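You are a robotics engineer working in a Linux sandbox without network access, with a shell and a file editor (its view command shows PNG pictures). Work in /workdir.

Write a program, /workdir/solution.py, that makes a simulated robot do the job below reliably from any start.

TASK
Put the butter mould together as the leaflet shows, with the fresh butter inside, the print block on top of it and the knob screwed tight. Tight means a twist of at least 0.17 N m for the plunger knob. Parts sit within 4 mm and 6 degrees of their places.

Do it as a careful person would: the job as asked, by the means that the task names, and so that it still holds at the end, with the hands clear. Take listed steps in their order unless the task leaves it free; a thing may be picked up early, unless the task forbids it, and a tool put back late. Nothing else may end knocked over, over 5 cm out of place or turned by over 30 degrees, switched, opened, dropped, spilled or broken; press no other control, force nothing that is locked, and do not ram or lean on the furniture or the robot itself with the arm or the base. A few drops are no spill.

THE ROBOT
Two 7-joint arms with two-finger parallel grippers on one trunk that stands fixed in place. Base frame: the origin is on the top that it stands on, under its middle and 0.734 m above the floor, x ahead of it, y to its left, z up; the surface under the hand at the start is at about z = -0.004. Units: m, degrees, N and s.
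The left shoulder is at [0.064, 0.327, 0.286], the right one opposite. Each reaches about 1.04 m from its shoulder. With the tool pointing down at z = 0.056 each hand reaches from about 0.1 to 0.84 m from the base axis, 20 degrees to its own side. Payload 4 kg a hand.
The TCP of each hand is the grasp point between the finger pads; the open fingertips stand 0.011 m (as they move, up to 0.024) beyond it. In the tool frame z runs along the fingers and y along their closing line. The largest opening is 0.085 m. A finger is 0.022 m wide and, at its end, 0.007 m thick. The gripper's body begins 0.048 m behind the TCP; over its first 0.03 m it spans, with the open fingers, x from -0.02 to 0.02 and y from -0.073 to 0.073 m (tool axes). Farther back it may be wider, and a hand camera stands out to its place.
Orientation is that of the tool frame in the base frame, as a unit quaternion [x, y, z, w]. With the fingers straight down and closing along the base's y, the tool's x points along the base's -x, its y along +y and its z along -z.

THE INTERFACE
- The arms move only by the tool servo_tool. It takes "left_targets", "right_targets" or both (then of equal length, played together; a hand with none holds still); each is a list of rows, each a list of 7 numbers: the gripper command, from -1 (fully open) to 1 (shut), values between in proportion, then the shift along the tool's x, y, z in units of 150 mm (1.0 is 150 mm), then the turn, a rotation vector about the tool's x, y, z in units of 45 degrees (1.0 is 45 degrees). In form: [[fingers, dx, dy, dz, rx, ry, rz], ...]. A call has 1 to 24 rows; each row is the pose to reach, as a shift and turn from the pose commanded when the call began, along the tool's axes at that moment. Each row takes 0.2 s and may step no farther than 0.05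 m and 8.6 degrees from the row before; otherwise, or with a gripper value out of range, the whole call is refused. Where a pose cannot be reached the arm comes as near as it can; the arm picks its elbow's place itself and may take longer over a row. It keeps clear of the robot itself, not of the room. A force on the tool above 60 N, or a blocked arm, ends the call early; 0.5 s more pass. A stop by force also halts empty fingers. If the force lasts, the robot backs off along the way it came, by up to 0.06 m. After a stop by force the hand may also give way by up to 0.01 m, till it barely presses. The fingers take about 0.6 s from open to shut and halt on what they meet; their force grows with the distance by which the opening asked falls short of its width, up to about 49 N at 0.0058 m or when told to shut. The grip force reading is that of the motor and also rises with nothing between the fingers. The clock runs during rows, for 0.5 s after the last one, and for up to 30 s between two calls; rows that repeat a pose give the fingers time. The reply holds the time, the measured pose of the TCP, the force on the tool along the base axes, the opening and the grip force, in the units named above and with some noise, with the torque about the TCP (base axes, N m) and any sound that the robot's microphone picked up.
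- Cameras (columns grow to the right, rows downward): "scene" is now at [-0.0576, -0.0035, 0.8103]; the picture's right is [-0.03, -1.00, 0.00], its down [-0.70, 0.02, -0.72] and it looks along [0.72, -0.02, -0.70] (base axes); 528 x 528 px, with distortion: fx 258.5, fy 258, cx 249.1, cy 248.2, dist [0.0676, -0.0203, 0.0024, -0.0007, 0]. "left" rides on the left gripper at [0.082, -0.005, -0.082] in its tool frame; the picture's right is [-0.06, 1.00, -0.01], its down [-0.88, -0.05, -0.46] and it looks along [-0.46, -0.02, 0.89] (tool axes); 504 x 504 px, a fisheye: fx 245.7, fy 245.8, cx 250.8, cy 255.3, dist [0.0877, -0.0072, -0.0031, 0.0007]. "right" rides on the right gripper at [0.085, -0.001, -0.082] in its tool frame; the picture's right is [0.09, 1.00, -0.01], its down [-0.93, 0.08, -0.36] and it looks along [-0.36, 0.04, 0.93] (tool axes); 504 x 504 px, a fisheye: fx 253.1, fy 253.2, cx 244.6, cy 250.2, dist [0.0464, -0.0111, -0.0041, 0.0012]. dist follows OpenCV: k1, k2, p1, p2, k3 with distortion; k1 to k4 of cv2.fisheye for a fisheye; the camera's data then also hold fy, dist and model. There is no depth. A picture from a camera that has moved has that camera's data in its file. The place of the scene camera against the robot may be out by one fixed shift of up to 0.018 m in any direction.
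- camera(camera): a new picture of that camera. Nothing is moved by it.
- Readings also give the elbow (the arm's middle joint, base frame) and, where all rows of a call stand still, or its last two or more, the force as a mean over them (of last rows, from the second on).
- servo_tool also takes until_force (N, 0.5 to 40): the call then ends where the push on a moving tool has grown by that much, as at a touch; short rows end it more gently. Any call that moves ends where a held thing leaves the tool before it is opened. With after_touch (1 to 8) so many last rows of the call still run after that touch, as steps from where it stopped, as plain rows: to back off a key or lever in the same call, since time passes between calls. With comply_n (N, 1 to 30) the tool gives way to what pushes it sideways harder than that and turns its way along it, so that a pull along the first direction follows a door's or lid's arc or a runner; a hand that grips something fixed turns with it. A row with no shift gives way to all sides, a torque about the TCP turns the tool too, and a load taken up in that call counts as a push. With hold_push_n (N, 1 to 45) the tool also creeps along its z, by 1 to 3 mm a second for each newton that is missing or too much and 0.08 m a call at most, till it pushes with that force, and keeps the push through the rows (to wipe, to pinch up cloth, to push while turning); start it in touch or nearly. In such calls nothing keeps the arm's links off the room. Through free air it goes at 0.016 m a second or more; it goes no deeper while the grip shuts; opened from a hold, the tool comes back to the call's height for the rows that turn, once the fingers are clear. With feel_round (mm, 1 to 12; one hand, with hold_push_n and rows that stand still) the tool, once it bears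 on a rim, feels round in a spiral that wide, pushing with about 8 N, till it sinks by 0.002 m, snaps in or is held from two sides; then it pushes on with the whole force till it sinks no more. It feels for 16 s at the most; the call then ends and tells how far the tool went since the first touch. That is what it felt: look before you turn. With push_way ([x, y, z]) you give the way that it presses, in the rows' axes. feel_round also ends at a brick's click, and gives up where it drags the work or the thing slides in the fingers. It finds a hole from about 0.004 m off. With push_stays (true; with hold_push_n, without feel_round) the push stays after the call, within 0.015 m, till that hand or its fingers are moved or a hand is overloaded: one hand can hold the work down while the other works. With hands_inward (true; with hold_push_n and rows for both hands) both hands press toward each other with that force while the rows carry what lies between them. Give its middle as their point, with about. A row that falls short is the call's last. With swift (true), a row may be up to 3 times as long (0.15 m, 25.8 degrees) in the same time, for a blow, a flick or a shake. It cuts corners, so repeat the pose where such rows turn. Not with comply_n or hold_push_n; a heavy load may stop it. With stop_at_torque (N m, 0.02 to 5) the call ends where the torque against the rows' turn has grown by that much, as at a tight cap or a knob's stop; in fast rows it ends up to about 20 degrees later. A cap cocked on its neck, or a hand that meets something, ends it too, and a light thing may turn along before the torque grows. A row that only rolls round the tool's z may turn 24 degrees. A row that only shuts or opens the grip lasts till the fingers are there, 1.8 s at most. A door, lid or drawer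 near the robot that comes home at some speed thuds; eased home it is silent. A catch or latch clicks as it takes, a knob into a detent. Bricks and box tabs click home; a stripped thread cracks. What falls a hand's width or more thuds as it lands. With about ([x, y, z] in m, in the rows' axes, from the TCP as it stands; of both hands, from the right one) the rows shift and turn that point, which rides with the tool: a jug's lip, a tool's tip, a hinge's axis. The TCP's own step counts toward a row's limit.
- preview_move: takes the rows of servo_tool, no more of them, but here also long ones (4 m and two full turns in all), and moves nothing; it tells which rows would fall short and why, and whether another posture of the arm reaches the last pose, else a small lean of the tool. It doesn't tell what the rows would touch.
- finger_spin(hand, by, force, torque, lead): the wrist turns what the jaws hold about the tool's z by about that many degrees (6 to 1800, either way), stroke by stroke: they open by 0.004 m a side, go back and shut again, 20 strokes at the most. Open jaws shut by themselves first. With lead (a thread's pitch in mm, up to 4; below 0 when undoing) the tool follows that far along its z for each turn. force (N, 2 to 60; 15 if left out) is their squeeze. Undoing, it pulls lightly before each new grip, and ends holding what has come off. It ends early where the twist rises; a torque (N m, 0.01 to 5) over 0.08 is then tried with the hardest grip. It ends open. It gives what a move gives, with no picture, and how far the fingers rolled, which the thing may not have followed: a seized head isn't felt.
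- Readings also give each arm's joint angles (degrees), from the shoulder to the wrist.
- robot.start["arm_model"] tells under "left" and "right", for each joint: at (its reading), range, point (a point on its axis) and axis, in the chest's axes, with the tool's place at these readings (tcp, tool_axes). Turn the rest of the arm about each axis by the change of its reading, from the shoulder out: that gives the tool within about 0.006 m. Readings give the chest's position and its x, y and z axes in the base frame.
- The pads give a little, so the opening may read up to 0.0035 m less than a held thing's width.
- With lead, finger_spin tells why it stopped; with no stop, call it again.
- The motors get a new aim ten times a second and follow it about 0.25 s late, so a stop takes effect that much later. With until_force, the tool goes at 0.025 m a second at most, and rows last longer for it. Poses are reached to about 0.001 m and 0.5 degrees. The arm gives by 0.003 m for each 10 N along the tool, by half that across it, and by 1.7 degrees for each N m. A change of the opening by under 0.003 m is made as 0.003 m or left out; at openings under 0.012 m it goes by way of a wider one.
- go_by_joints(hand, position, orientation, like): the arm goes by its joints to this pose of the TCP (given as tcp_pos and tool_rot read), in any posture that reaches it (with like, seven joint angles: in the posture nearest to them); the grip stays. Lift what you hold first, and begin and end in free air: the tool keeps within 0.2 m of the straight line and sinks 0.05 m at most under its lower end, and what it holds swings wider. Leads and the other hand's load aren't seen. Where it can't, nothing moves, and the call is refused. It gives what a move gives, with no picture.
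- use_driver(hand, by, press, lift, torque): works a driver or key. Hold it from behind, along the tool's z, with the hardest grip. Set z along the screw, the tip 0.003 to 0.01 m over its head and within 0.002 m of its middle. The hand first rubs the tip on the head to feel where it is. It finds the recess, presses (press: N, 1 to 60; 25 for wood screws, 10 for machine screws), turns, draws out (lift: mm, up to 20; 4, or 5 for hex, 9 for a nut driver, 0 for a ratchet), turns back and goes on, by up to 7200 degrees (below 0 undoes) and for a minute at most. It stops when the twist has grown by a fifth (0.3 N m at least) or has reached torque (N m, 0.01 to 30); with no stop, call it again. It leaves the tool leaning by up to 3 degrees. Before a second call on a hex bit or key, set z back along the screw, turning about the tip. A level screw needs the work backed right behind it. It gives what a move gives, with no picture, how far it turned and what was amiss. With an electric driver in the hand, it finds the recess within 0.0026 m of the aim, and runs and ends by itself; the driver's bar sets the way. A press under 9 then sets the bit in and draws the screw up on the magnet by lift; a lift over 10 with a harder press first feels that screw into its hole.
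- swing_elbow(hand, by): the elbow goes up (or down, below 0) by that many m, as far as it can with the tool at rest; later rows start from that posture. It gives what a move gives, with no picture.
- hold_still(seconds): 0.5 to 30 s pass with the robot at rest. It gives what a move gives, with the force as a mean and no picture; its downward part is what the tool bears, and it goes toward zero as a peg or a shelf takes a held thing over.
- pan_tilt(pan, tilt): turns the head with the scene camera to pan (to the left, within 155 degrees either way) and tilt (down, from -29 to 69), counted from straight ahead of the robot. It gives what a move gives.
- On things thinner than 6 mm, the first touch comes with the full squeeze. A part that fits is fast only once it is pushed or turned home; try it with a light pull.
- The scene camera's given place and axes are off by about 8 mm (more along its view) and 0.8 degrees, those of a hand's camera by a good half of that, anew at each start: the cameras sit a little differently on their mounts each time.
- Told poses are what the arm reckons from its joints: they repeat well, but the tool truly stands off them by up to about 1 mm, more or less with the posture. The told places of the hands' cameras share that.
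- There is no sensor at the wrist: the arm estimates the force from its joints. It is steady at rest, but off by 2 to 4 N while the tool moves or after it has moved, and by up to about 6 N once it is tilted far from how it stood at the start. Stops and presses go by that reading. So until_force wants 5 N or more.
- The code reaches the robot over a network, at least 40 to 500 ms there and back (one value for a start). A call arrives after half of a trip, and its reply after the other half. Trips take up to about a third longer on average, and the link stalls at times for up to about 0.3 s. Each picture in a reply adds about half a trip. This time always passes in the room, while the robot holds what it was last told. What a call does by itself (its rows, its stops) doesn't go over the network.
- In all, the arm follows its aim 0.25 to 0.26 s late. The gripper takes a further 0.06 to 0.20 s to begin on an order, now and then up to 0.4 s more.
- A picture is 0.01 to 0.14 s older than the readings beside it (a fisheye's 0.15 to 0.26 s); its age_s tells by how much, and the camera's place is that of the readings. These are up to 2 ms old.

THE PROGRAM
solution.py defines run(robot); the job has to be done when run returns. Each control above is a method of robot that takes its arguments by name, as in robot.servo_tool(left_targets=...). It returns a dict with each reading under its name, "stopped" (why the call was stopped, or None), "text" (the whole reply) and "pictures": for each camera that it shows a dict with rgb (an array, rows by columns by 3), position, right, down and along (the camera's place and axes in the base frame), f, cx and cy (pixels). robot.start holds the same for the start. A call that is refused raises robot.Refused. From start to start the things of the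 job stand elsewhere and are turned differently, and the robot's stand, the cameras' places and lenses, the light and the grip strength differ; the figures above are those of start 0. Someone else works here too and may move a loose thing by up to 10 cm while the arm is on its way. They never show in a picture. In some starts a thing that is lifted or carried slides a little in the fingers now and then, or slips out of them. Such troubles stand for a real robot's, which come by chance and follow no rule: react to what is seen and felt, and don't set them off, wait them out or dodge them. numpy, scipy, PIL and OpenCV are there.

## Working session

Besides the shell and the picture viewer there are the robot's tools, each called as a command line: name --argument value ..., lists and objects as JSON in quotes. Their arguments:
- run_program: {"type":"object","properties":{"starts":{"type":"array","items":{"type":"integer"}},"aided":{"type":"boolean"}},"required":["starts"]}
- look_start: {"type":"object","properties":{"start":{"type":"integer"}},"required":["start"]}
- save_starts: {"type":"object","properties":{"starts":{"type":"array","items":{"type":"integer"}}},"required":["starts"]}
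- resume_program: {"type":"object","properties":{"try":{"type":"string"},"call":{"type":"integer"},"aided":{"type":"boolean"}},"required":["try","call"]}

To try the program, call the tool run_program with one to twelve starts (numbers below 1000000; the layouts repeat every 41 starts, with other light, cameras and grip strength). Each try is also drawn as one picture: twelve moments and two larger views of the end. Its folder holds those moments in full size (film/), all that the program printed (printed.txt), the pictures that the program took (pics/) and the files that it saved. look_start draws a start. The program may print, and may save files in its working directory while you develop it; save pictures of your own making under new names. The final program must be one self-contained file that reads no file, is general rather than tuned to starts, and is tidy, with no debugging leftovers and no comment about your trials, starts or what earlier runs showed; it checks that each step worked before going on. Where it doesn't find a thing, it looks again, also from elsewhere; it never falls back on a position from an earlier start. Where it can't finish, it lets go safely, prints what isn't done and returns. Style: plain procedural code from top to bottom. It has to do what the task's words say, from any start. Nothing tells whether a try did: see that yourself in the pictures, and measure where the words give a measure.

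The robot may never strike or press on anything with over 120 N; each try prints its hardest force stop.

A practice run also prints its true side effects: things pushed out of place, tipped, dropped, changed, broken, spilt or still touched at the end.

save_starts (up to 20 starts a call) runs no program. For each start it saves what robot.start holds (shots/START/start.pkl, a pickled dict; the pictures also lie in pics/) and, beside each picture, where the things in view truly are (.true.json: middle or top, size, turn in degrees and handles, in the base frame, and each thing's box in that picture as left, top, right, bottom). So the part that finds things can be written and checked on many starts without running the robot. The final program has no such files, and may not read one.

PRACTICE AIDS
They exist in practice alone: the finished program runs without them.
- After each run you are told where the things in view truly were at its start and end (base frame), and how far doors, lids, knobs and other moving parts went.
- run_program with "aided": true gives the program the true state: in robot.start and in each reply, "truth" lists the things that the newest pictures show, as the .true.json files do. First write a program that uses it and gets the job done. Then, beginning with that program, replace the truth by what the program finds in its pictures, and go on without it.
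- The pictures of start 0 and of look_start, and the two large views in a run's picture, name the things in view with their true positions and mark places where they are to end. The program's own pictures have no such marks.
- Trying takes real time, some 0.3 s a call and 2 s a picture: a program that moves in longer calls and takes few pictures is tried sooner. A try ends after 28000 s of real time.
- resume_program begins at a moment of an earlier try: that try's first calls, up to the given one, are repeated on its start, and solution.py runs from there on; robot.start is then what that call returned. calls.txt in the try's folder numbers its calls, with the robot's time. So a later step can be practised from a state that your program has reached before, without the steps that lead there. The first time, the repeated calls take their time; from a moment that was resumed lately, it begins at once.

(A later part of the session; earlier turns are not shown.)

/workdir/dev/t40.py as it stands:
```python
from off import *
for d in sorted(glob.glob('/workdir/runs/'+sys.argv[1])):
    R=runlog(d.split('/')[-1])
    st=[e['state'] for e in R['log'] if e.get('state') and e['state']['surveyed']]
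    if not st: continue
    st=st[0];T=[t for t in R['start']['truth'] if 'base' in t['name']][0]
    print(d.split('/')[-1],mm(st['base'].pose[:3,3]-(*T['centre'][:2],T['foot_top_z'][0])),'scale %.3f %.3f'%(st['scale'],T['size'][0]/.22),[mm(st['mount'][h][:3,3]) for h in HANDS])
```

```bash
cd /workdir && grep -n -B7 "TROUBLE" runs/047_start75/log.txt | grep -v camera | cut -c1-230; cd dev; python3 t40.py '03[012]_*' | cut -c1-50 | paste - - 
```

```text
318-263 t418.0 servo r  p[455.3, -225.9, 85.0] F[-2.9, -1.5, 0.6] w74.4 g0.1
319-264 t420.2 servo r {'until_force': 8} p[454.9, -226.1, 54.8] F[-0.9, -1.4, 0.2] w74.4 g0.0
320-265 t421.1 servo r  p[455.3, -226.1, 55.1] F[-1.6, -1.4, -0.4] w54.4 g0.1
321-266 t425.7 servo r  p[455.4, -226.1, 55.2] F[-1.4, -1.2, -0.6] w48.8 g2.0
322-    grip butter 49.7 48.8 2
323-267 t426.9 servo r  p[455.6, -226.1, 74.5] F[-0.8, -1.5, -2.5] w48.8 g1.8
324-268 t428.6 servo r  p[455.7, -225.7, 190.5] F[-0.1, -1.8, -0.4] w48.4 g0.1
325:    TROUBLE the butter slipped out of the fingers
--
358-302 t503.9 servo r  p[464.9, -205.7, 84.7] F[0.7, -2.0, -0.4] w74.4 g0.1
359-303 t506.1 servo r {'until_force': 8} p[465.9, -205.3, 54.9] F[-1.9, -1.9, 1.7] w74.4 g0.0
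360-304 t507.1 servo r  p[465.9, -205.3, 54.7] F[-1.9, -1.9, 1.8] w54.4 g0.1
361-305 t511.6 servo r  p[466.0, -205.2, 54.9] F[-1.7, -1.3, 1.8] w48.8 g1.5
362-    grip butter 49.7 48.8 1.5
363-306 t512.8 servo r  p[465.2, -206.0, 74.0] F[-0.4, -2.2, -3.3] w48.8 g1.3
364-307 t514.5 servo r  p[465.7, -205.4, 190.2] F[-0.7, -1.1, -3.3] w48.4 g0.1 ['heard: thud']
365:    TROUBLE the butter slipped out of the fingers
--
399-342 t589.2 servo r {'until_force': 8} p[473.5, -202.6, 55.0] F[-0.1, -1.1, 0.1] w74.4 g0.1
400-343 t590.4 servo r  p[473.4, -202.6, 54.9] F[0.3, -0.8, 0.2] w54.4 g0.1
401-344 t594.9 servo r  p[473.4, -202.6, 55.0] F[0.3, -0.7, 0.4] w48.8 g1.5
402-    grip butter 49.7 48.8 1.5
403-345 t596.1 servo r  p[473.7, -202.7, 74.4] F[0.4, 1.0, -1.2] w48.8 g1.1
404-346 t597.9 servo r  p[473.7, -203.1, 190.3] F[-0.3, -0.4, -5.0] w48.8 g1.3
405-347 t599.9 go_by r  p[421.8, -6.5, 190.1] F[0.5, -2.2, -3.4] w48.4 g0.1 q[42, 30, 0, 89, 0, 61, 2] ['heard: thud']
406:    TROUBLE the butter slipped out of the fingers
--
439-382 t678.0 servo r {'until_force': 8} p[463.3, -126.8, 55.2] F[1.2, -2.4, 0.3] w74.4 g0.1
440-383 t679.0 servo r  p[463.3, -126.8, 55.2] F[1.2, -2.4, 0.3] w54.4 g0.1
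441-384 t683.5 servo r  p[463.3, -126.8, 55.3] F[1.1, -2.3, 0.4] w48.8 g1.7
442-    grip butter 49.7 48.8 1.7
443-385 t684.7 servo r  p[462.5, -127.3, 74.1] F[-1.5, -0.6, -3.5] w48.4 g1.3
444-386 t686.5 servo r  p[462.4, -127.0, 189.9] F[-1.3, 0.8, -2.7] w48.4 g1.6
445-387 t688.1 go_by r  p[422.2, -5.7, 190.2] F[0.9, -0.4, 0.0] w48.4 g0.1 q[42, 30, 0, 89, 0, 61, 2]
446:    TROUBLE the butter slipped out of the fingers
--
480-422 t768.1 servo r {'until_force': 8} p[471.8, -150.8, 55.4] F[-1.0, -0.2, -0.3] w74.4 g0.1
481-423 t769.1 servo r  p[471.7, -150.8, 55.3] F[-1.1, -0.2, -0.2] w54.4 g0.1
482-424 t773.6 servo r  p[471.7, -150.8, 55.3] F[-1.1, -0.1, -0.1] w48.8 g1.5
483-    grip butter 49.7 48.8 1.5
484-425 t774.8 servo r  p[472.0, -151.4, 74.4] F[1.5, -1.6, -5.7] w48.4 g0.9
485-426 t776.6 servo r  p[472.2, -151.0, 189.6] F[-1.4, -1.5, -2.2] w48.4 g1.6
486-427 t778.4 go_by r  p[421.6, -6.4, 189.0] F[-0.4, -1.5, -2.5] w48.4 g1.3 q[42, 30, 1, 89, 0, 61, 2]
487:    TROUBLE the butter slipped out of the fingers
030_start10 [0.2, 0.6, 1.4] scale 0.946 0.945 [[-5	030_start13 [0.2, -0.4, -0.0] scale 0.975 0.973 [[
030_start14 [-0.1, 0.1, -0.1] scale 0.985 0.982 [[	030_start18 [0.2, -0.6, 1.3] scale 0.946 0.950 [[-
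030_start21 [-0.2, -1.1, 1.0] scale 0.986 0.986 [[	030_start34 [-0.5, 0.0, 0.8] scale 0.976 0.973 [[-
030_start4 [-0.6, 0.4, -0.5] scale 0.975 0.973 [[-	030_start5 [-0.0, 0.0, -0.2] scale 1.000 1.000 [[-
030_start6 [-0.3, -1.0, 1.1] scale 0.944 0.941 [[-	030_start9 [0.2, 0.3, 0.5] scale 0.981 0.977 [[-2.
031_start63 [-0.2, -0.4, 0.2] scale 0.950 0.950 [[	031_start64 [-0.4, -0.5, 0.4] scale 0.999 1.000 [[
031_start65 [-0.4, 0.2, 0.3] scale 0.938 0.936 [[-	031_start66 [-0.2, 0.1, 0.7] scale 0.950 0.950 [[-
031_start70 [-0.1, 0.3, 0.5] scale 0.991 0.991 [[-	031_start71 [-0.8, -0.8, 4.1] scale 0.998 1.000 [[
031_start72 [-0.4, 0.1, 1.1] scale 0.935 0.936 [[-	031_start73 [0.0, 0.1, 1.0] scale 0.971 0.968 [[-6
031_start74 [0.2, -0.4, 0.5] scale 0.925 0.927 [[-	031_start76 [-0.0, -0.1, -0.3] scale 0.945 0.945 [
031_start77 [0.5, -0.3, 1.5] scale 0.995 0.991 [[1	031_start78 [0.1, -0.2, 1.0] scale 0.926 0.927 [[-
032_start41 [-0.3, 0.2, -0.1] scale 0.995 0.995 [[	032_start42 [-0.4, -0.0, 1.5] scale 0.965 0.964 [[
032_start43 [1.1, -0.6, 2.8] scale 0.977 0.977 [[-	032_start44 [0.6, 0.4, 0.6] scale 0.963 0.959 [[-1
032_start46 [-0.3, 0.0, -0.0] scale 1.003 1.000 [[	032_start48 [-0.4, -0.3, 0.3] scale 0.967 0.968 [[
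032_start49 [-0.2, 0.4, 0.5] scale 0.990 0.991 [[4	032_start52 [-0.6, 0.8, 2.7] scale 0.938 0.936 [[5
032_start53 [-0.2, -0.5, -0.5] scale 0.970 0.968 [	032_start56 [-0.4, 0.4, 0.5] scale 0.925 0.927 [[-
032_start57 [0.7, 0.6, 0.9] scale 0.961 0.964 [[-1	032_start64 [-0.4, -0.4, 0.1] scale 0.999 1.000 [[
```

```bash
cd /workdir; grep -c REFUSED runs/*/log.txt | grep -v ":0"; for f in dev/x[1-5].py; do echo "== $f"; grep -c butter $f; done; grep -l -i "broke\|dent\|spoil" runs/*/*.txt | head
```

```text
runs/024_start11/log.txt:3
runs/024_start7/log.txt:14
runs/024_start8/log.txt:1
runs/026_start34/log.txt:3
runs/032_start56/log.txt:3
runs/032_start57/log.txt:1
runs/038_start58/log.txt:3
runs/044_start64/log.txt:1
runs/047_start7007/log.txt:30
== dev/x1.py
0
== dev/x2.py
0
== dev/x3.py
0
== dev/x4.py
1
== dev/x5.py
1
runs/007_start0/log.txt
runs/007_start2/log.txt
runs/007_start5/log.txt
runs/008_start0/log.txt
runs/008_start12/log.txt
runs/008_start2/log.txt
runs/008_start5/log.txt
runs/011_start0/log.txt
runs/011_start10/log.txt
runs/011_start12/log.txt
```

```bash
cd /workdir && for f in runs/*/log.txt; do g=$(grep "grip butter" $f | awk '{printf "%s/%s/%s ", $3,$4,$5}'); [ -n "$g" ] && echo "$(dirname $f | cut -c6-) $g $(grep -c 'butter slipped' $f)"; done | cut -c1-170
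```

```text
008_start0 50.7/50.3/0.9  0
008_start12 49.5/49.1/0.7  0
008_start5 51/50.8/1.4  0
011_start0 50.8/48.8/3.2  0
011_start10 48.2/45.1/8.5 48.2/46.4/3.9  0
011_start2 49.8/48/3.7  0
011_start4 49.7/47.7/4.7  0
011_start5 51/49.2/4.5  0
011_start9 50.1/48.1/4.2  0
016_start10 48.2/46.7/3.5  0
016_start29 50.7/47.6/7.5  0
016_start4 49.7/48/4.3  0
016_start9 50/48.3/3.3  0
018_start1 49.2/46.8/0.1 49.2/45.6/0.1 49.2/44.9/0  0
018_start10 48.2/46.7/2.9  0
018_start11 47.9/46.4/2.9  0
018_start13 49.8/48.1/3.5  0
018_start14 50.2/49/2.7  0
018_start3 48.9/46.5/7  0
018_start6 48.1/45.4/6.9  0
018_start7 49.1/47.6/3.5  0
024_start0 50.8/49.6/1.9 50.8/49.2/2.5  0
024_start1 49.2/47.6/2 49.2/47.2/3.5  0
024_start11 47.9/46.4/2.2  0
024_start12 49.5/47.6/3.2  0
024_start2 49.8/48.3/3.3 49.8/48.9/1.9 49.8/48.3/3.3  0
024_start3 48.9/47.5/2.2  0
024_start8 50.5/48.8/3.4  0
025_start11 47.9/46.4/3  0
025_start15 47.3/45.9/2.8  0
025_start17 47.1/46.1/2.5  0
025_start26 50.7/49.8/2.5  0
025_start27 49.9/48.5/3.7  0
025_start28 47.6/45.6/3.3  0
025_start3 48.9/47.5/1.7 48.9/47.3/3.2  0
025_start38 47.7/46.7/2.3  0
025_start7 49.2/47.6/3.6  0
026_start1 49.2/47.6/2.9  0
026_start16 49.3/47.2/3.6  0
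026_start19 50.6/49.7/2.4  0
026_start20 49.4/47.9/2.8  0
026_start26 50.7/49/2.3  0
026_start34 49.8/48.1/0.1 49.8/46.7/0 49.8/46.7/0.1 49.8/46.7/0  0
026_start39 49.4/48.3/2.6  0
026_start7 49.1/47.9/2.5  0
030_start10 48.2/46.7/3.2  0
030_start13 49.7/48.3/0.7 49.7/48.1/3.9  0
030_start14 50.3/49/2.8  0
030_start18 48.3/46.8/3  0
030_start21 50.3/48.8/2.8  0
030_start34 49.8/48.7/1.3 49.8/48.4/2.1  0
030_start4 49.7/48.9/1.9  0
030_start5 51/49.6/2.9  0
030_start6 48.1/47.4/2.4  0
030_start9 50/48.8/2  0
031_start63 48.5/46.8/3.4  0
031_start65 47.9/46.8/2.4  0
031_start66 48.5/46.7/3.1  0
031_start70 50.5/49.7/2.6  0
031_start71 50.9/49.6/2.2  0
031_start72 47.7/46.8/1.4  0
031_start73 49.5/48.5/1.8  0
031_start74 47.2/45.6/3.7  0
031_start76 48.2/46.8/3  0
031_start77 50.7/49.6/2.3  0
031_start78 47.2/46.1/2.4  0
032_start41 50.8/49.3/2.2  0
032_start42 49.2/47.7/3.4  0
032_start43 49.8/48.3/2.9  0
032_start44 49.1/47.7/2.3  0
032_start46 51.1/49.2/2.6  0
032_start48 49.3/47.6/2.8  0
032_start49 50.5/49.2/2.9  0
032_start52 47.8/46.4/2.2  0
032_start53 49.5/48.4/1.6  0
032_start56 47.2/45.4/4.2  0
032_start57 49/47.5/2.9  0
032_start64 51/49.6/1.7  0
038_start45 49.7/48.6/1.9  0
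038_start47 48.1/46.8/2.7  0
038_start50 49.9/49/2.7  0
038_start51 48.2/46.8/2.1  0
038_start54 49.6/48.8/1.5 49.6/48.8/1.3 49.6/48.4/2.1  1
038_start55 50.2/48.8/2.8  0
038_start58 47.1/46/2.4  0
038_start59 48.3/47.5/1.6  0
038_start60 50.6/49.6/1.7  0
038_start61 49.5/48.4/2.4  0
038_start62 50.4/48.9/2.2  0
038_start67 50.7/49.5/1.4  0
042_start43 49.8/48.3/2.4  0
043_start77 50.7/49.6/2.7  0
047_start68 50.1/48.8/1.9  0
047_start75 49.7/48.8/2 49.7/48.8/1.5 49.7/48.8/1.5 49.7/48.8/1.7 49.7/48.8/1.5  5
```

```bash
cd /workdir && cat dev/x4.py; cat dev/x5.py; ls runs | grep "^02[0-9]" | tr '\n' ' '; for d in runs/027_*; do echo "== $d"; cat $d/printed.txt | cut -c1-300 | head -8; done | head -60
```

```text
def close_on(hand, part, grip):
    T=[t for t in job.robot.r.camera(camera=hand)['truth'] if 'fresh butter' in t['name']][0]
    W=T['size'][1];print('W true %.1f est %.1f'%(W*1000,grip.width*1000))
    rnd=np.random.default_rng(1);p0=job.aimed[hand]
    for s in (1.0,1.3,1.6,1.9,2.2,2.5,2.8,3.1,3.4):
        out=[];ws=[]
        for k in range(4 if s<1.5 else 14):
            job.asked[hand]=W-s/1000+0.006
            follow(hand,[p0]*2+[p0@shift(y=rnd.uniform(-.0006,.0006))@turn(Z,rnd.uniform(-.7,.7))])
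            set_fingers(hand,W-s/1000,20)
            f=job.reply[hand+'_finger_force'];out.append('%.1f%s'%(f,'!' if job.reply['stopped'] else ''));ws.append(opening(hand)-job.asked[hand])
            if s>1.5 and f<.35 and len(out)>1 and float(out[-2].strip('!'))<.35:
                print(s,*out,'BROKEN');raise SystemError
        print(s,*out,'| %.2f'%(1000*np.mean(ws)))
    raise SystemError
SEATS[:]=[SEATS[6]]+SEATS[:6]+SEATS[7:]
def settle_doubts():
    b=job.loose[0]
    if b.pose is None: seek(b)
    job.setbacks=4
def close_on(hand, part, grip):
    def T():
        t=[t for t in job.robot.r.camera(camera=hand)['truth'] if 'fresh butter' in t['name']][0];return np.array(t['centre'])-tool(hand)[:3,3]
    W=grip.width;p0=job.aimed[hand]
    for s in (1.7,1.4,1.1,.9,.7,.5):
        set_fingers(hand,W-s/1000+0.006)
        set_fingers(hand,W-s/1000,20)
        f=job.reply[hand+'_finger_force'];t0=T()
        move(hand,shift(z=.012)@p0,.007);f1=job.reply[hand+'_finger_force']
        move(hand,shift(z=.03)@p0,.02);move(hand,shift(z=.012)@p0,.02)
        call('hold_still',seconds=10)
        d=T()-t0;print(s,f,f1,job.reply[hand+'_finger_force'],np.round(d*1000).astype(int).tolist(),end=' | ')
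        if d[2]<-.008: break
        move(hand,shift(z=-d[2])@p0,.004);set_fingers(hand,W+.005);move(hand,p0,.004)
    raise SystemError
SEATS[:]=[SEATS[6]]+SEATS[:6]+SEATS[7:]
def settle_doubts():
    b=job.loose[0]
    if b.pose is None: seek(b)
    job.setbacks=4
020_start1 021_start1 022_start1 023_start11 024_start0 024_start1 024_start11 024_start12 024_start2 024_start3 024_start7 024_start8 025_start11 025_start15 025_start17 025_start19 025_start26 025_start27 025_start28 025_start3 025_start38 025_start7 026_start1 026_start16 026_start19 026_start20 026_start26 026_start34 026_start39 026_start7 027_start0 027_start1 027_start28 027_start3 027_start34 027_start8 028_start10 028_start13 028_start4 028_start5 028_start6 028_start9 029_start34 == runs/027_start0
W true 51.0 est 50.7
1.0 1.6 0.2 0.5 0.1 | 0.50
1.3 1.2 1.6 1.5 1.5 | 0.35
1.6 1.3 0.9 2.0 1.2 0.7 1.2 1.7 1.9 1.7 1.1 1.6 1.9 1.3 1.1 | 0.59
1.9 2.4 2.1 2.7 1.1 1.9 2.4 2.4 1.7 1.3 2.3 1.3 2.5 2.0 2.7 | 0.70
2.2 2.4 2.6 2.1 2.9 1.2 2.3 2.0 2.6 2.0 3.1 1.7 2.9 1.8 2.6 | 0.74
2.5 4.1 2.4 3.1 2.7 3.2 2.0 3.2 3.6 2.1 2.8 2.2 3.3 2.2 2.2 | 0.84
2.8 3.4 4.3 7.8! 3.3 2.3 3.3 3.8 2.6 3.2 3.9 8.0! 3.0 3.4 6.2 | 0.76
== runs/027_start1
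W true 49.0 est 49.3
1.0 1.2 1.6 0.8 2.1 | 0.50
1.3 2.4 1.0 2.8 1.6 | 0.50
1.6 3.3 2.1 2.0 3.4 2.5 2.0 3.2 1.9 1.5 3.4 2.0 1.6 2.8 2.4 | 0.54
1.9 3.0 1.8 2.3 2.4 2.5 3.6 3.7 1.9 2.9 2.7 3.3 2.9 2.0 3.4 | 0.67
2.2 2.1 3.7 2.8 3.5 3.3 3.5 2.4 4.0 2.8 4.9 2.6 4.5 3.1 3.4 | 0.77
2.5 2.7 3.8 3.1 3.4 3.2 4.0 2.5 3.7 2.5 3.9 2.5 3.7 2.9 3.7 | 0.90
2.8 0.0 0.0 BROKEN
== runs/027_start28
W true 47.0 est 47.5
1.0 2.3 1.6 2.5 1.4 | 0.50
1.3 2.7 2.6 1.4 2.7 | 0.60
1.6 2.6 3.1 2.3 3.2 2.2 3.3 2.8 2.9 2.8 3.5 2.8 3.1 2.9 3.7 | 0.69
1.9 2.4 3.8 1.9 3.9 3.1 3.3 2.5 3.6 2.7 3.5 2.0 3.6 2.5 3.4 | 0.90
2.2 4.7 3.1 3.5 4.5 3.9 3.7 4.6 3.2 3.4 3.5 4.1 3.6! 3.8 4.6 | 0.89
2.5 9.1 4.7 8.2 4.8 5.1 0.3! 0.0 BROKEN
SystemError
== runs/027_start3
W true 49.0 est 48.9
1.0 1.6 1.4 0.2 1.0 | 0.58
1.3 2.1 1.6 1.2 1.2 | 0.55
1.6 2.4 2.0 2.2 2.7 1.9 2.2 1.5 2.3 2.3 1.8 1.7 2.3 1.7 1.7 | 0.53
1.9 2.9 2.5 1.8 2.6 2.2 2.3 2.9 2.7 2.5 2.7 2.1 1.9 3.4 2.4 | 0.61
2.2 3.5 2.5 3.7 2.7 2.5 3.3 2.7 3.7 2.4 1.7 2.8 2.7 3.3 2.8 | 0.65
2.5 4.0 2.8 3.9 2.8 3.8 2.9 3.6 2.7 4.0 3.1 3.8 2.6 4.5 3.6 | 0.67
2.8 4.1 3.3 4.7 3.6 4.6 3.2 4.1 2.5 3.8 3.1 4.3 3.3 4.5 3.4! | 0.89
== runs/027_start34
W true 50.0 est 49.8
1.0 0.9 0.4 1.0 0.5 | 0.60
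1.3 1.6 0.9 0.6 0.6 | 0.67
1.6 1.8 1.0 1.0 2.0 1.3 0.9 1.4 1.1 1.1 2.1 1.2 1.2 2.5 1.4 | 0.56
1.9 2.3 1.7 1.2 1.8 1.5 2.1 2.2 2.4 1.4 0.9 2.3 1.3 2.3 1.6 | 0.56
2.2 2.4 1.6 2.8 1.4 2.6 1.6 2.3 1.5 2.1 2.6 2.6 1.0 2.3 1.7 | 0.75
2.5 2.3 3.2 2.2 2.8 1.6 2.6 3.3 2.1 3.0 1.5 1.6 4.0 2.1 2.5 | 0.81
2.8 3.6 2.8 3.5 2.6 3.6 2.9 3.5 3.2 2.8 3.9 2.5 2.7 4.3 2.5 | 0.93
== runs/027_start8
W true 50.0 est 50.5
1.0 1.8 2.1 2.7 1.8 | 0.40
1.3 1.7 2.9 1.8 1.9 | 0.60
1.6 2.5 2.4 3.8 2.8 2.0 3.0 2.5 3.9 3.2 1.8 3.5 2.6 3.5 2.8 | 0.63
1.9 3.9 2.6 3.7 2.6 3.9 3.8 3.7 3.6 4.1 3.3 3.8 2.5 3.8 2.9 | 0.74
2.2 3.8 10.6! 4.3 3.2 4.6 3.1 4.2 2.9 4.1 3.2 4.0 3.6 3.9 5.4 | 0.76
2.5 3.5 4.3 4.3! 5.4! 3.6 4.2 4.1! 1.1! 4.7 0.1 0.0 BROKEN
SystemError
```

```bash
cd /workdir && wc -l src/*.py && cat src/a_head.py src/d_motion.py
```

```text
  235 src/a_head.py
  276 src/b_vision.py
  233 src/c_find.py
  240 src/d_motion.py
  219 src/e_survey.py
  615 src/f_job.py
 1818 total
"""Puts the butter mould together: sides, ends, yokes, butter, print block, knob.

Every part is found and measured by fitting its edges to the hand cameras' pictures.
Poses are 4 x 4 matrices in the base frame; lengths are in metres, shapes in millimetres.
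"""
from contextlib import suppress
from functools import lru_cache
from itertools import islice, product
from types import SimpleNamespace

import cv2
import numpy as np
from numpy.linalg import inv, norm
from scipy.ndimage import uniform_filter
from scipy.spatial.transform import Rotation

HANDS = ("right", "left")
OTHER = {"right": "left", "left": "right"}
X, Y, Z = np.eye(3)

job = SimpleNamespace()


# ---------------------------------------------------------------- poses

def shift(x=0.0, y=0.0, z=0.0):
    pose = np.eye(4)
    pose[:3, 3] = x, y, z
    return pose


def twist(step):
    """The pose for a shift and a rotation vector."""
    pose = shift(*step[:3])
    pose[:3, :3] = cv2.Rodrigues(np.array(step[3:6], float))[0]
    return pose


def turn(axis, degrees):
    return twist([0, 0, 0, *(np.radians(degrees) * axis)])


def about(point, motion):
    """The same motion, made about a point instead of the origin."""
    return shift(*point) @ motion @ shift(*-point)


def moved(pose, points):
    return np.asarray(points) @ pose[:3, :3].T + pose[:3, 3]


def rotation_vector(pose):
    return Rotation.from_matrix(pose[:3, :3]).as_rotvec()


def angle_between(a, b):
    return np.degrees(norm(rotation_vector(inv(a) @ b)))


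def heading(vector):
    return np.degrees(np.arctan2(vector[1], vector[0]))


def lean(vector):
    """Degrees between a unit vector and straight up."""
    return np.degrees(np.arccos(np.clip(vector[2], -1, 1)))


# ---------------------------------------------------------------- shapes
# A part's origin is under its middle as it stands; x is its length and y its thickness.

def mirrored(axis, *boxes):
    twins = [list(box) for box in boxes]
    for twin in twins:
        twin[2 * axis:2 * axis + 2] = -twin[2 * axis + 1], -twin[2 * axis]
    return [*boxes, *twins]


def lathed(*rings):
    angles = np.linspace(0, 2 * np.pi, 32, endpoint=False)
    return np.array([(r * np.cos(a), r * np.sin(a), z) for r, z in rings for a in angles])


def rounded_block(half, radius):
    ways = np.array([way for way in product((0, 0.5, 1), repeat=3) if max(way) == 1])
    corner = np.subtract(half, radius) + radius * ways / norm(ways, axis=1)[:, None]
    return np.vstack([corner * signs for signs in product((-1, 1), repeat=3)]) + half[2] * Z


SHARP = {
    "board": [[-435, 435, -170, 170, -12, 0]],
    "leaflet": [[-210, 210, 0, 3, 0, 297]],
    "base": [[-110, 110, -65, 65, 0, 18], [-90.8, 90.8, -27, 27, 18, 30],
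             *mirrored(1, [-90.8, 90.8, 39, 65, 18, 30]), *mirrored(0, [90.8, 110, -65, 65, 18, 30])],
    "side": [[-49.8, 49.8, -5.5, 5.5, 1.8, 66], [-88, 88, -3.5, 3.5, 0, 1.8],
             *mirrored(0, [49.8, 60.3, -5.5, 5.5, 1.8, 12], [49.8, 60.3, -5.5, 1.5, 12, 66],
                       [60.3, 67.3, -5.5, 5.5, 1.8, 66], [67.3, 82.7, -5.5, 5.5, 1.8, 58],
                       [82.7, 90, -5.5, 5.5, 1.8, 66])],
    "end": [[-31, 31, -4.5, 4.5, 2.1, 54], [-29, 29, -2.5, 2.5, 0, 2.1]],
    "yoke": [[-39.4, 39.4, -7, 7, 15, 30], *mirrored(0, [39.4, 52.8, -7, 7, 1.6, 30])],
    "print block": [[-49.4, 49.4, -26.5, 26.5, 2.2, 28]],
}
ROUND = {
    "butter": [rounded_block((48, 25.5, 20), 3.5)],
    "knob": [lathed((17, 20.3), (17, 31.8), (14, 34.7), (6, 36.8)), lathed((11, 0), (11, 24))],
}
UNSEEN = {
    "board": mirrored(0, [218, 318, 87, 113, 0, 12], [186, 211, -23, 13, 0, 12]),
    "leaflet": [[-210, 210, 3, 60, 0, 290]],
    "print block": [[-3.5, 3.5, -3.5, 3.5, 28, 40]],
    "butter": [[-46, 46, -22.4, 22.4, 1.7, 38.2]],
    "knob": [[-11.8, 11.8, -11.8, 11.8, 20.5, 32], [-15.5, 15.5, -6, 6, 20.5, 32],
             [-6, 6, -15.5, 15.5, 20.5, 32], [-7.5, 7.5, -7.5, 7.5, 0.2, 35]],
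}
# The blocks of a part that the jaws may take.
CORES = {
    "side": [[-90, 90, -5.5, 5.5, 0, 66]],
    "end": [[-31, 31, -4.5, 4.5, 0, 54]],
    "yoke": [[-52.8, 52.8, -7, 7, 15, 30]],
    "butter": [[-48, 48, -25.5, 25.5, 0, 40]],
    "print block": [[-49.4, 49.4, -26.5, 26.5, 0, 28]],
    "knob": [[-17, 17, -17, 17, 17, 37], [-11, 11, -11, 11, -5, 17]],
}


def scaled(kind, millimetres):
    return np.array(millimetres, float) * (0.001 if kind == "leaflet" else 0.001 * job.scale)


def solid(kind):
    """Boxes (box, axis, low or high) that fill a part."""
    return scaled(kind, SHARP.get(kind, []) + UNSEEN.get(kind, [])).reshape(-1, 3, 2)


@lru_cache(None)
def nominal_corners(kind):
    if kind in ROUND:
        return np.vstack(ROUND[kind])
    return np.array([corner for box in SHARP[kind] for corner in product(*np.reshape(box, (3, 2)))])


def size(kind):
    return scaled(kind, nominal_corners(kind).max(0) * (2, 2, 1))


def corners(part):
    return moved(part.pose, scaled(part.kind, nominal_corners(part.kind)))


def cores(kind):
    return scaled(kind, CORES[kind]).reshape(-1, 3, 2)


def middle(part):
    return moved(part.pose, size(part.kind)[2] / 2 * Z)


def new_part(kind, pose=None):
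    return SimpleNamespace(kind=kind, pose=pose, seat=None)


def gap_to_boxes(points, boxes):
    """Each point's distance from the nearest box; below 0 inside one."""
    beyond = np.maximum(boxes[:, :, 0] - points[:, None], points[:, None] - boxes[:, :, 1])
    return (norm(np.maximum(beyond, 0), axis=2) + np.minimum(beyond.max(2), 0)).min(1)


@lru_cache(None)
def sharp_edges(kind):
    """Short strokes along a part's outer edges, in millimetres.

    A stroke is four points: its two ends, and a point just beside it on each face that meets there.
    """
    boxes = np.reshape(SHARP[kind], (-1, 3, 2)).astype(float)
    spacing = 24 if kind in ("board", "leaflet") else 6
    strokes = []
    for box, axis in product(boxes, range(3)):
        across = [a for a in range(3) if a != axis]
        count = max(1, round(np.ptp(box[axis]) / spacing))
        marks = np.linspace(*box[axis], 4 * count + 1)[1::2].reshape(-1, 2)
        for corner, ends in product(product(*box[across]), marks):
            stroke = np.zeros((4, 3))
            stroke[:, across], stroke[:, axis] = corner, (*ends, ends.mean(), ends.mean())
            stroke[[2, 3], across] += 0.02 * np.sign(box[across].mean(1) - corner)
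            around = np.repeat(stroke[:2], 4, axis=0)
            around[:, across] += list(product((-0.1, 0.1), repeat=2)) * 2
            if (gap_to_boxes(around, boxes) < 0).sum() == 2:
                strokes.append(stroke)
    return np.array(strokes)


def outline(cloud, eye):
    """Strokes along the outline of a convex cloud of points, as seen from eye."""
    rays = cloud - eye
    ahead = rays.mean(0) / norm(rays.mean(0))
    flat = rays @ np.linalg.svd(ahead[None])[2][1:].T / (rays @ ahead)[:, None]
    rim = cloud[cv2.convexHull((1000 * flat).astype(np.float32), returnPoints=False)[:, 0]]
    rim = np.vstack([rim, rim[:1]])
    way = np.r_[0, np.cumsum(norm(np.diff(rim, axis=0), axis=1))]
    marks = np.arange(0.001, way[-1] - 0.001, 0.004)[:, None] + (-0.001, 0.001)
    ends = np.stack([np.interp(marks, way, rim[:, axis]) for axis in range(3)], -1)
    beside = 0.999 * ends.mean(1, keepdims=True) + 0.001 * cloud.mean(0)
    return np.hstack([ends, beside, beside])


def finger_reach(width):
    """How far the fingertips stand beyond the TCP; they swing forward as they close."""
    return np.sqrt(0.05715 ** 2 - (width / 2 - 0.0049) ** 2) - 0.0325


def hand_boxes(width):
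    """The fingers, opened to that width, the gripper, the wrist and the camera in the tool frame."""
    tip, half = finger_reach(width), width / 2
    fingers = mirrored(1, [-0.011, 0.011, half, half + 0.0075, tip - 0.02, tip],
                       [-0.011, 0.011, half, half + 0.014, tip - 0.038, tip - 0.02],
                       [-0.019, 0.019, half, half + 0.032, tip - 0.062, tip - 0.038])
    wide = 0.06 + 0.3 * half
    return np.reshape(fingers + [[-0.02, 0.02, -wide, wide, -0.1, tip - 0.06],
                                 [-0.045, 0.045, -0.045, 0.045, -0.33, -0.075],
                                 [0.04, 0.11, -0.025, 0.025, -0.14, -0.092]], (-1, 3, 2))


def hidden(points, eye, pose, boxes):
    """Which points the boxes, placed at pose, hide from eye."""
    back = inv(pose)
    starts = moved(back, points)
    rays = moved(back, eye) - starts + 1e-12
    enter, leave = np.zeros((len(boxes), len(points))), np.ones((len(boxes), len(points)))
    for axis in range(3):
        low = (boxes[:, axis, :1] + 5e-5 - starts[:, axis]) / rays[:, axis]
        high = (boxes[:, axis, 1:] - 5e-5 - starts[:, axis]) / rays[:, axis]
        enter, leave = np.maximum(enter, np.minimum(low, high)), np.minimum(leave, np.maximum(low, high))
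    return ((enter < leave) & (leave < 1)).any(0)


# ---------------------------------------------------------------- the arms

SHOULDER = {"left": np.array([0.06, 0.329, 0.2858]), "right": np.array([0.06, -0.329, 0.2858])}
JOINT_SIGNS = {"left": (-1, 1, 1, 1, 1, 1, 1), "right": (1, 1, -1, 1, -1, 1, -1)}
JOINT_LIMITS = (165, 120, 165, 141, 165, 113, 166)
UPPER_ARM, FOREARM, WRIST = 0.4208, 0.3143, 0.3095
WIDE_OPEN = 0.085
CARRY_HEIGHT, HIGH = 0.19, 0.38
PARKED = {"left": shift(0.42, 0.48, HIGH) @ turn(Z, 203) @ turn(Y, 180),
          "right": shift(0.42, -0.44, HIGH) @ turn(Z, 163) @ turn(Y, 180)}
EDGE_POINTS = np.array([way for way in product(np.linspace(0, 1, 9), repeat=3) if sum(0 < s < 1 for s in way) < 2])


def joint_angles(hand, pose, roll):
    """The elbow-up joint angles for a pose, with the upper arm rolled by so many degrees. None if out of range."""
    wrist = moved(pose, -WRIST * Z) - SHOULDER[hand]
    cosine = (wrist @ wrist - UPPER_ARM ** 2 - FOREARM ** 2) / (2 * UPPER_ARM * FOREARM)
    if abs(cosine) > 0.93:
        return None
    bend, roll, radius = np.arccos(cosine), np.radians(roll), norm(wrist[:2])
    ahead, aside = FOREARM * np.sin(bend) * np.array([np.cos(roll), np.sin(roll)])
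    if abs(aside) > 0.9 * radius:
        return None
    yaw = np.arctan2(wrist[1], wrist[0]) - np.arcsin(aside / radius)
    pitch = np.arctan2(np.sqrt(radius ** 2 - aside ** 2), wrist[2]) - np.arctan2(ahead, UPPER_ARM + FOREARM * cosine)
    forearm = Rotation.from_euler("ZYZ", [yaw, pitch, roll]) * Rotation.from_euler("y", bend)
    rest = forearm.as_matrix().T @ pose[:3, :3] * (-1, -1, 1)
    angles = np.degrees([yaw, pitch, roll, bend, np.arctan2(rest[1, 2], rest[0, 2]),
                         np.arccos(np.clip(rest[2, 2], -1, 1)), np.arctan2(rest[2, 1], -rest[2, 0])])
    return angles * JOINT_SIGNS[hand] if (np.abs(angles) < JOINT_LIMITS).all() else None


def posture(hand, *poses):
    """Joint angles for the first pose from which the arm reaches the others too. None if there are none."""
    for roll in (0, 18, -18, 36, -36):
        found = [joint_angles(hand, pose, roll) for pose in poses]
        if all(angles is not None for angles in found) and np.ptp(found, axis=0).max() < 90:
            return found[0]
    return None


def within_reach(hand, pose):
    """The pose itself, or else the nearest one that the arm can take clear of the leaflet."""
    outward = (moved(pose, -WRIST * Z) - SHOULDER[hand]) * (1, 1, 0)
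    to_ease = outward * (0.45 / norm(outward) - 1)
    for share, yaw in product(np.linspace(0, 1, 21), (0, 15, -15)):
        near = shift(*share * to_ease) @ about(pose[:3, 3], turn(Z, yaw)) @ pose
        while near[2, 3] < HIGH - 0.01 and not clear_of_leaflet(near, 0.03):
            near = shift(z=0.01) @ near
        if posture(hand, near) is not None:
            return near
    raise RuntimeError(f"the {hand} hand can't get near {np.round(pose[:3, 3], 2)}")


def at_height(pose, z):
    return shift(z=z - pose[2, 3]) @ pose


def above(hand, pose, z=CARRY_HEIGHT):
    """The pose at the carrying height, drawn toward the shoulder if the arm would be stretched too far."""
    raised = at_height(pose, z)
    wrist = moved(raised, -WRIST * Z) - SHOULDER[hand]
    farthest = np.sqrt(0.715 ** 2 - wrist[2] ** 2)
    return shift(*wrist[:2] * min(0, farthest / norm(wrist[:2]) - 1)) @ raised


def backed(pose, distance):
    """The tool's pose drawn upward along the faces of its pads."""
    way = Z - pose[2, 1] * pose[:3, 1]
    return shift(*distance * way / norm(way)) @ pose


def gap_between(pose, boxes, other_pose, other_boxes):
    """The least gap between two sets of boxes, judged by points along their edges."""
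    def gap(pose, boxes, solids):
        points = boxes[:, None, :, 0] + EDGE_POINTS * np.ptp(boxes, axis=2)[:, None]
        return gap_to_boxes(moved(pose, points.reshape(-1, 3)), solids).min()

    relative = inv(other_pose) @ pose
    return min(gap(relative, boxes, other_boxes), gap(inv(relative), other_boxes, boxes))


def is_clear(pose, boxes, obstacles, margin):
    nearest_first = sorted(obstacles, key=lambda part: norm((part.pose - pose)[:, 3]))
    return all(gap_between(pose, boxes, part.pose, solid(part.kind)) > margin for part in nearest_first)


def clear_of_leaflet(pose, margin):
    return job.leaflet.pose is None or is_clear(pose, hand_boxes(WIDE_OPEN), [job.leaflet], margin)


def tool(hand):
    pose = shift(*job.reply[f"{hand}_tcp_pos"])
    pose[:3, :3] = Rotation.from_quat(job.reply[f"{hand}_tool_rot"]).as_matrix()
    return pose


def opening(hand):
    return job.reply[f"{hand}_gripper_width"]


def call(control, aims=None, **arguments):
    """Works a control of the robot; a held part goes with its hand. True unless the call was stopped."""
    held = job.held
    in_hand = inv(tool(held.hand)) @ held.part.pose if held else None
    job.reply = getattr(job.robot, control)(**arguments)
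    job.aimed.update(aims or {})
    for hand in HANDS:
        if job.reply["stopped"] or control == "finger_spin" or norm((tool(hand) - job.aimed[hand])[:, 3]) > 0.006:
            job.aimed[hand] = tool(hand)
    if held:
        held.part.pose = tool(held.hand) @ in_hand
        if opening(held.hand) < held.width - 0.006 or job.reply[f"{held.hand}_finger_force"] < 0.5:
            job.held, job.doubted = None, [held.part]
            raise RuntimeError(f"the {held.part.kind} slipped out of the fingers")
    return not job.reply["stopped"]


def only_slid():
    """Whether the last call was stopped for a part that the fingers do still hold."""
    return "left the tool" in str(job.reply["stopped"])


def servo_row(width, way):
    fingers = np.clip(1 - 2 * width / WIDE_OPEN, -1, 1)
    return np.r_[fingers, way[:3, 3] / 0.15, np.degrees(rotation_vector(way)) / 45].tolist()


def follow(hand, poses, **options):
    """Moves a hand through poses, one a row. True unless something stopped it."""
    rows = [servo_row(job.asked[hand], inv(job.aimed[hand]) @ pose) for pose in poses]
    return call("servo_tool", {hand: poses[-1]}, **{f"{hand}_targets": rows}, **options)


def move(hand, goal, step=0.03, **options):
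    """Moves a hand straight to a pose, at a speed of one step a row."""
    start = job.aimed[hand]
    way = np.r_[(inv(start) @ goal)[:3, 3], rotation_vector(inv(start) @ goal)]
    count = int(np.clip(np.ceil(max(norm(way[:3]) / step, np.degrees(norm(way[3:])) / 5)), 1, 24))
    free = follow(hand, [start @ twist(way * row / count) for row in range(1, count + 1)], **options)
    return move(hand, goal, step, **options) if only_slid() else free


def set_fingers(hand, width, rows=1):
    """Brings the jaws to an opening, evenly over so many rows."""
    widths, job.asked[hand] = np.linspace(job.asked[hand], width, rows + 1)[1:], width
    call("servo_tool", **{f"{hand}_targets": [servo_row(width, np.eye(4)) for width in widths]})


def rise(hand, z=CARRY_HEIGHT):
    if tool(hand)[2, 3] < z - 0.002:
        move(hand, above(hand, job.aimed[hand], z), 0.02)


def swing(hand, pose, *later):
    """Goes to a pose by the joints, in a posture that suits the later poses too."""
    angles = posture(hand, pose, *later)
    if angles is None:
        raise RuntimeError(f"the {hand} hand can't reach {np.round(pose[:3, 3], 2)}")
    while not call("go_by_joints", {hand: pose}, hand=hand, position=pose[:3, 3].tolist(), like=angles.tolist(),
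                   orientation=Rotation.from_matrix(pose[:3, :3]).as_quat().tolist()):
        if not only_slid():
            raise RuntimeError(f"the {hand} arm {job.reply['stopped']}")


def travel(hand, goal, *later):
    """Goes to a pose in free air: straight, or high up if the leaflet is near the way, or else round by the side."""
    line, leaflet = np.linspace(tool(hand)[:3, 3], goal[:3, 3], 20), job.leaflet.pose
    free = leaflet is not None and gap_to_boxes(moved(inv(leaflet), line), solid("leaflet")).min() > 0.1
    for route in ("straight", "high", "round")[0 if free else 1:]:
        stops = {"straight": [], "high": [tool(hand), goal], "round": [tool(hand), PARKED[hand], goal]}[route]
        try:
            for stop in stops:
                if route == "round" or stop[2, 3] < HIGH - 0.03:
                    swing(hand, within_reach(hand, at_height(stop, HIGH)))
            swing(hand, goal, *later)
            return
        except job.robot.Refused:
            if route == "round":
                raise


def park(hand):
    if norm(tool(hand)[:3, 3] - PARKED[hand][:3, 3]) > 0.01:
        rise(hand)
        travel(hand, PARKED[hand])


def look(*cameras):
    """New views from these cameras, taken with the robot at rest."""
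    call("hold_still", seconds=0.5)
    hands = [(tool(hand), opening(hand)) for hand in HANDS]
    return [make_view(camera, job.robot.camera(camera=camera)["pictures"][camera], hands) for camera in cameras]


def viewpoint(centre, x, y, z, yaw, tilt=0):
    """The tool's pose with its camera at x, y, z from centre, facing toward yaw and tipped up by tilt."""
    return centre @ shift(x, y, z) @ turn(Z, yaw) @ turn(Y, 180 - tilt) @ shift(-0.08, 0, 0.08)


def skeleton(hand, pose):
    """Points along the middle of the arm and the hand."""
    angles = np.radians(posture(hand, within_reach(hand, pose)) * JOINT_SIGNS[hand])
    elbow = SHOULDER[hand] + Rotation.from_euler("ZY", angles[:2]).apply(UPPER_ARM * Z)
    joints = SHOULDER[hand], elbow, moved(pose, -WRIST * Z), pose[:3, 3]
    return np.linspace(joints[:-1], joints[1:], 8).reshape(-1, 3)


def watch(hand, point, route):
    """Brings the idle hand's camera to bear on a point, clear of the poses on the other hand's route."""
    ends = [skeleton(OTHER[hand], pose) for pose in (tool(OTHER[hand]), *route)]
    swept = np.vstack([np.linspace(a, b, 10).reshape(-1, 3) for a, b in zip(ends, ends[1:])])
    centres = [shift(*point[:2]) @ turn(Z, bearing * np.sign(SHOULDER[hand][1]))
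               for bearing in (60, 45, 75, 90, 30, 105)]
    end_on_last = sorted(centres, key=lambda centre: abs(centre[:, 0] @ route[-1][:, 1]) < 0.42)
    for distance, centre in product((0.34, 0.39, 0.44), end_on_last):
        pose = viewpoint(centre, distance, 0, 0.28, 180, 32)
        if (posture(hand, pose) is not None and clear_of_leaflet(pose, 0.05)
                and norm(swept[:, None] - skeleton(hand, pose), axis=2).min() > 0.21):
            if norm((tool(hand) - pose)[:, 3]) > 0.02:
                rise(hand)
                travel(hand, pose)
            return
    park(hand)


def look_from(hand, poses):
    """Views from the hand's camera at these poses, or as near as it gets, in the order that turns the wrist least."""
    park(OTHER[hand])
    rise(hand)
    poses = sorted((within_reach(hand, pose) for pose in poses), key=lambda pose: posture(hand, pose)[6])
    first, last = (abs(posture(hand, poses[end])[6] - job.reply[f"{hand}_joint angles"][6]) for end in (0, -1))
    views = []
    for pose in poses if first < last else poses[::-1]:
        with suppress(job.robot.Refused):
            travel(hand, pose)
        views += look(hand)
    return views
```

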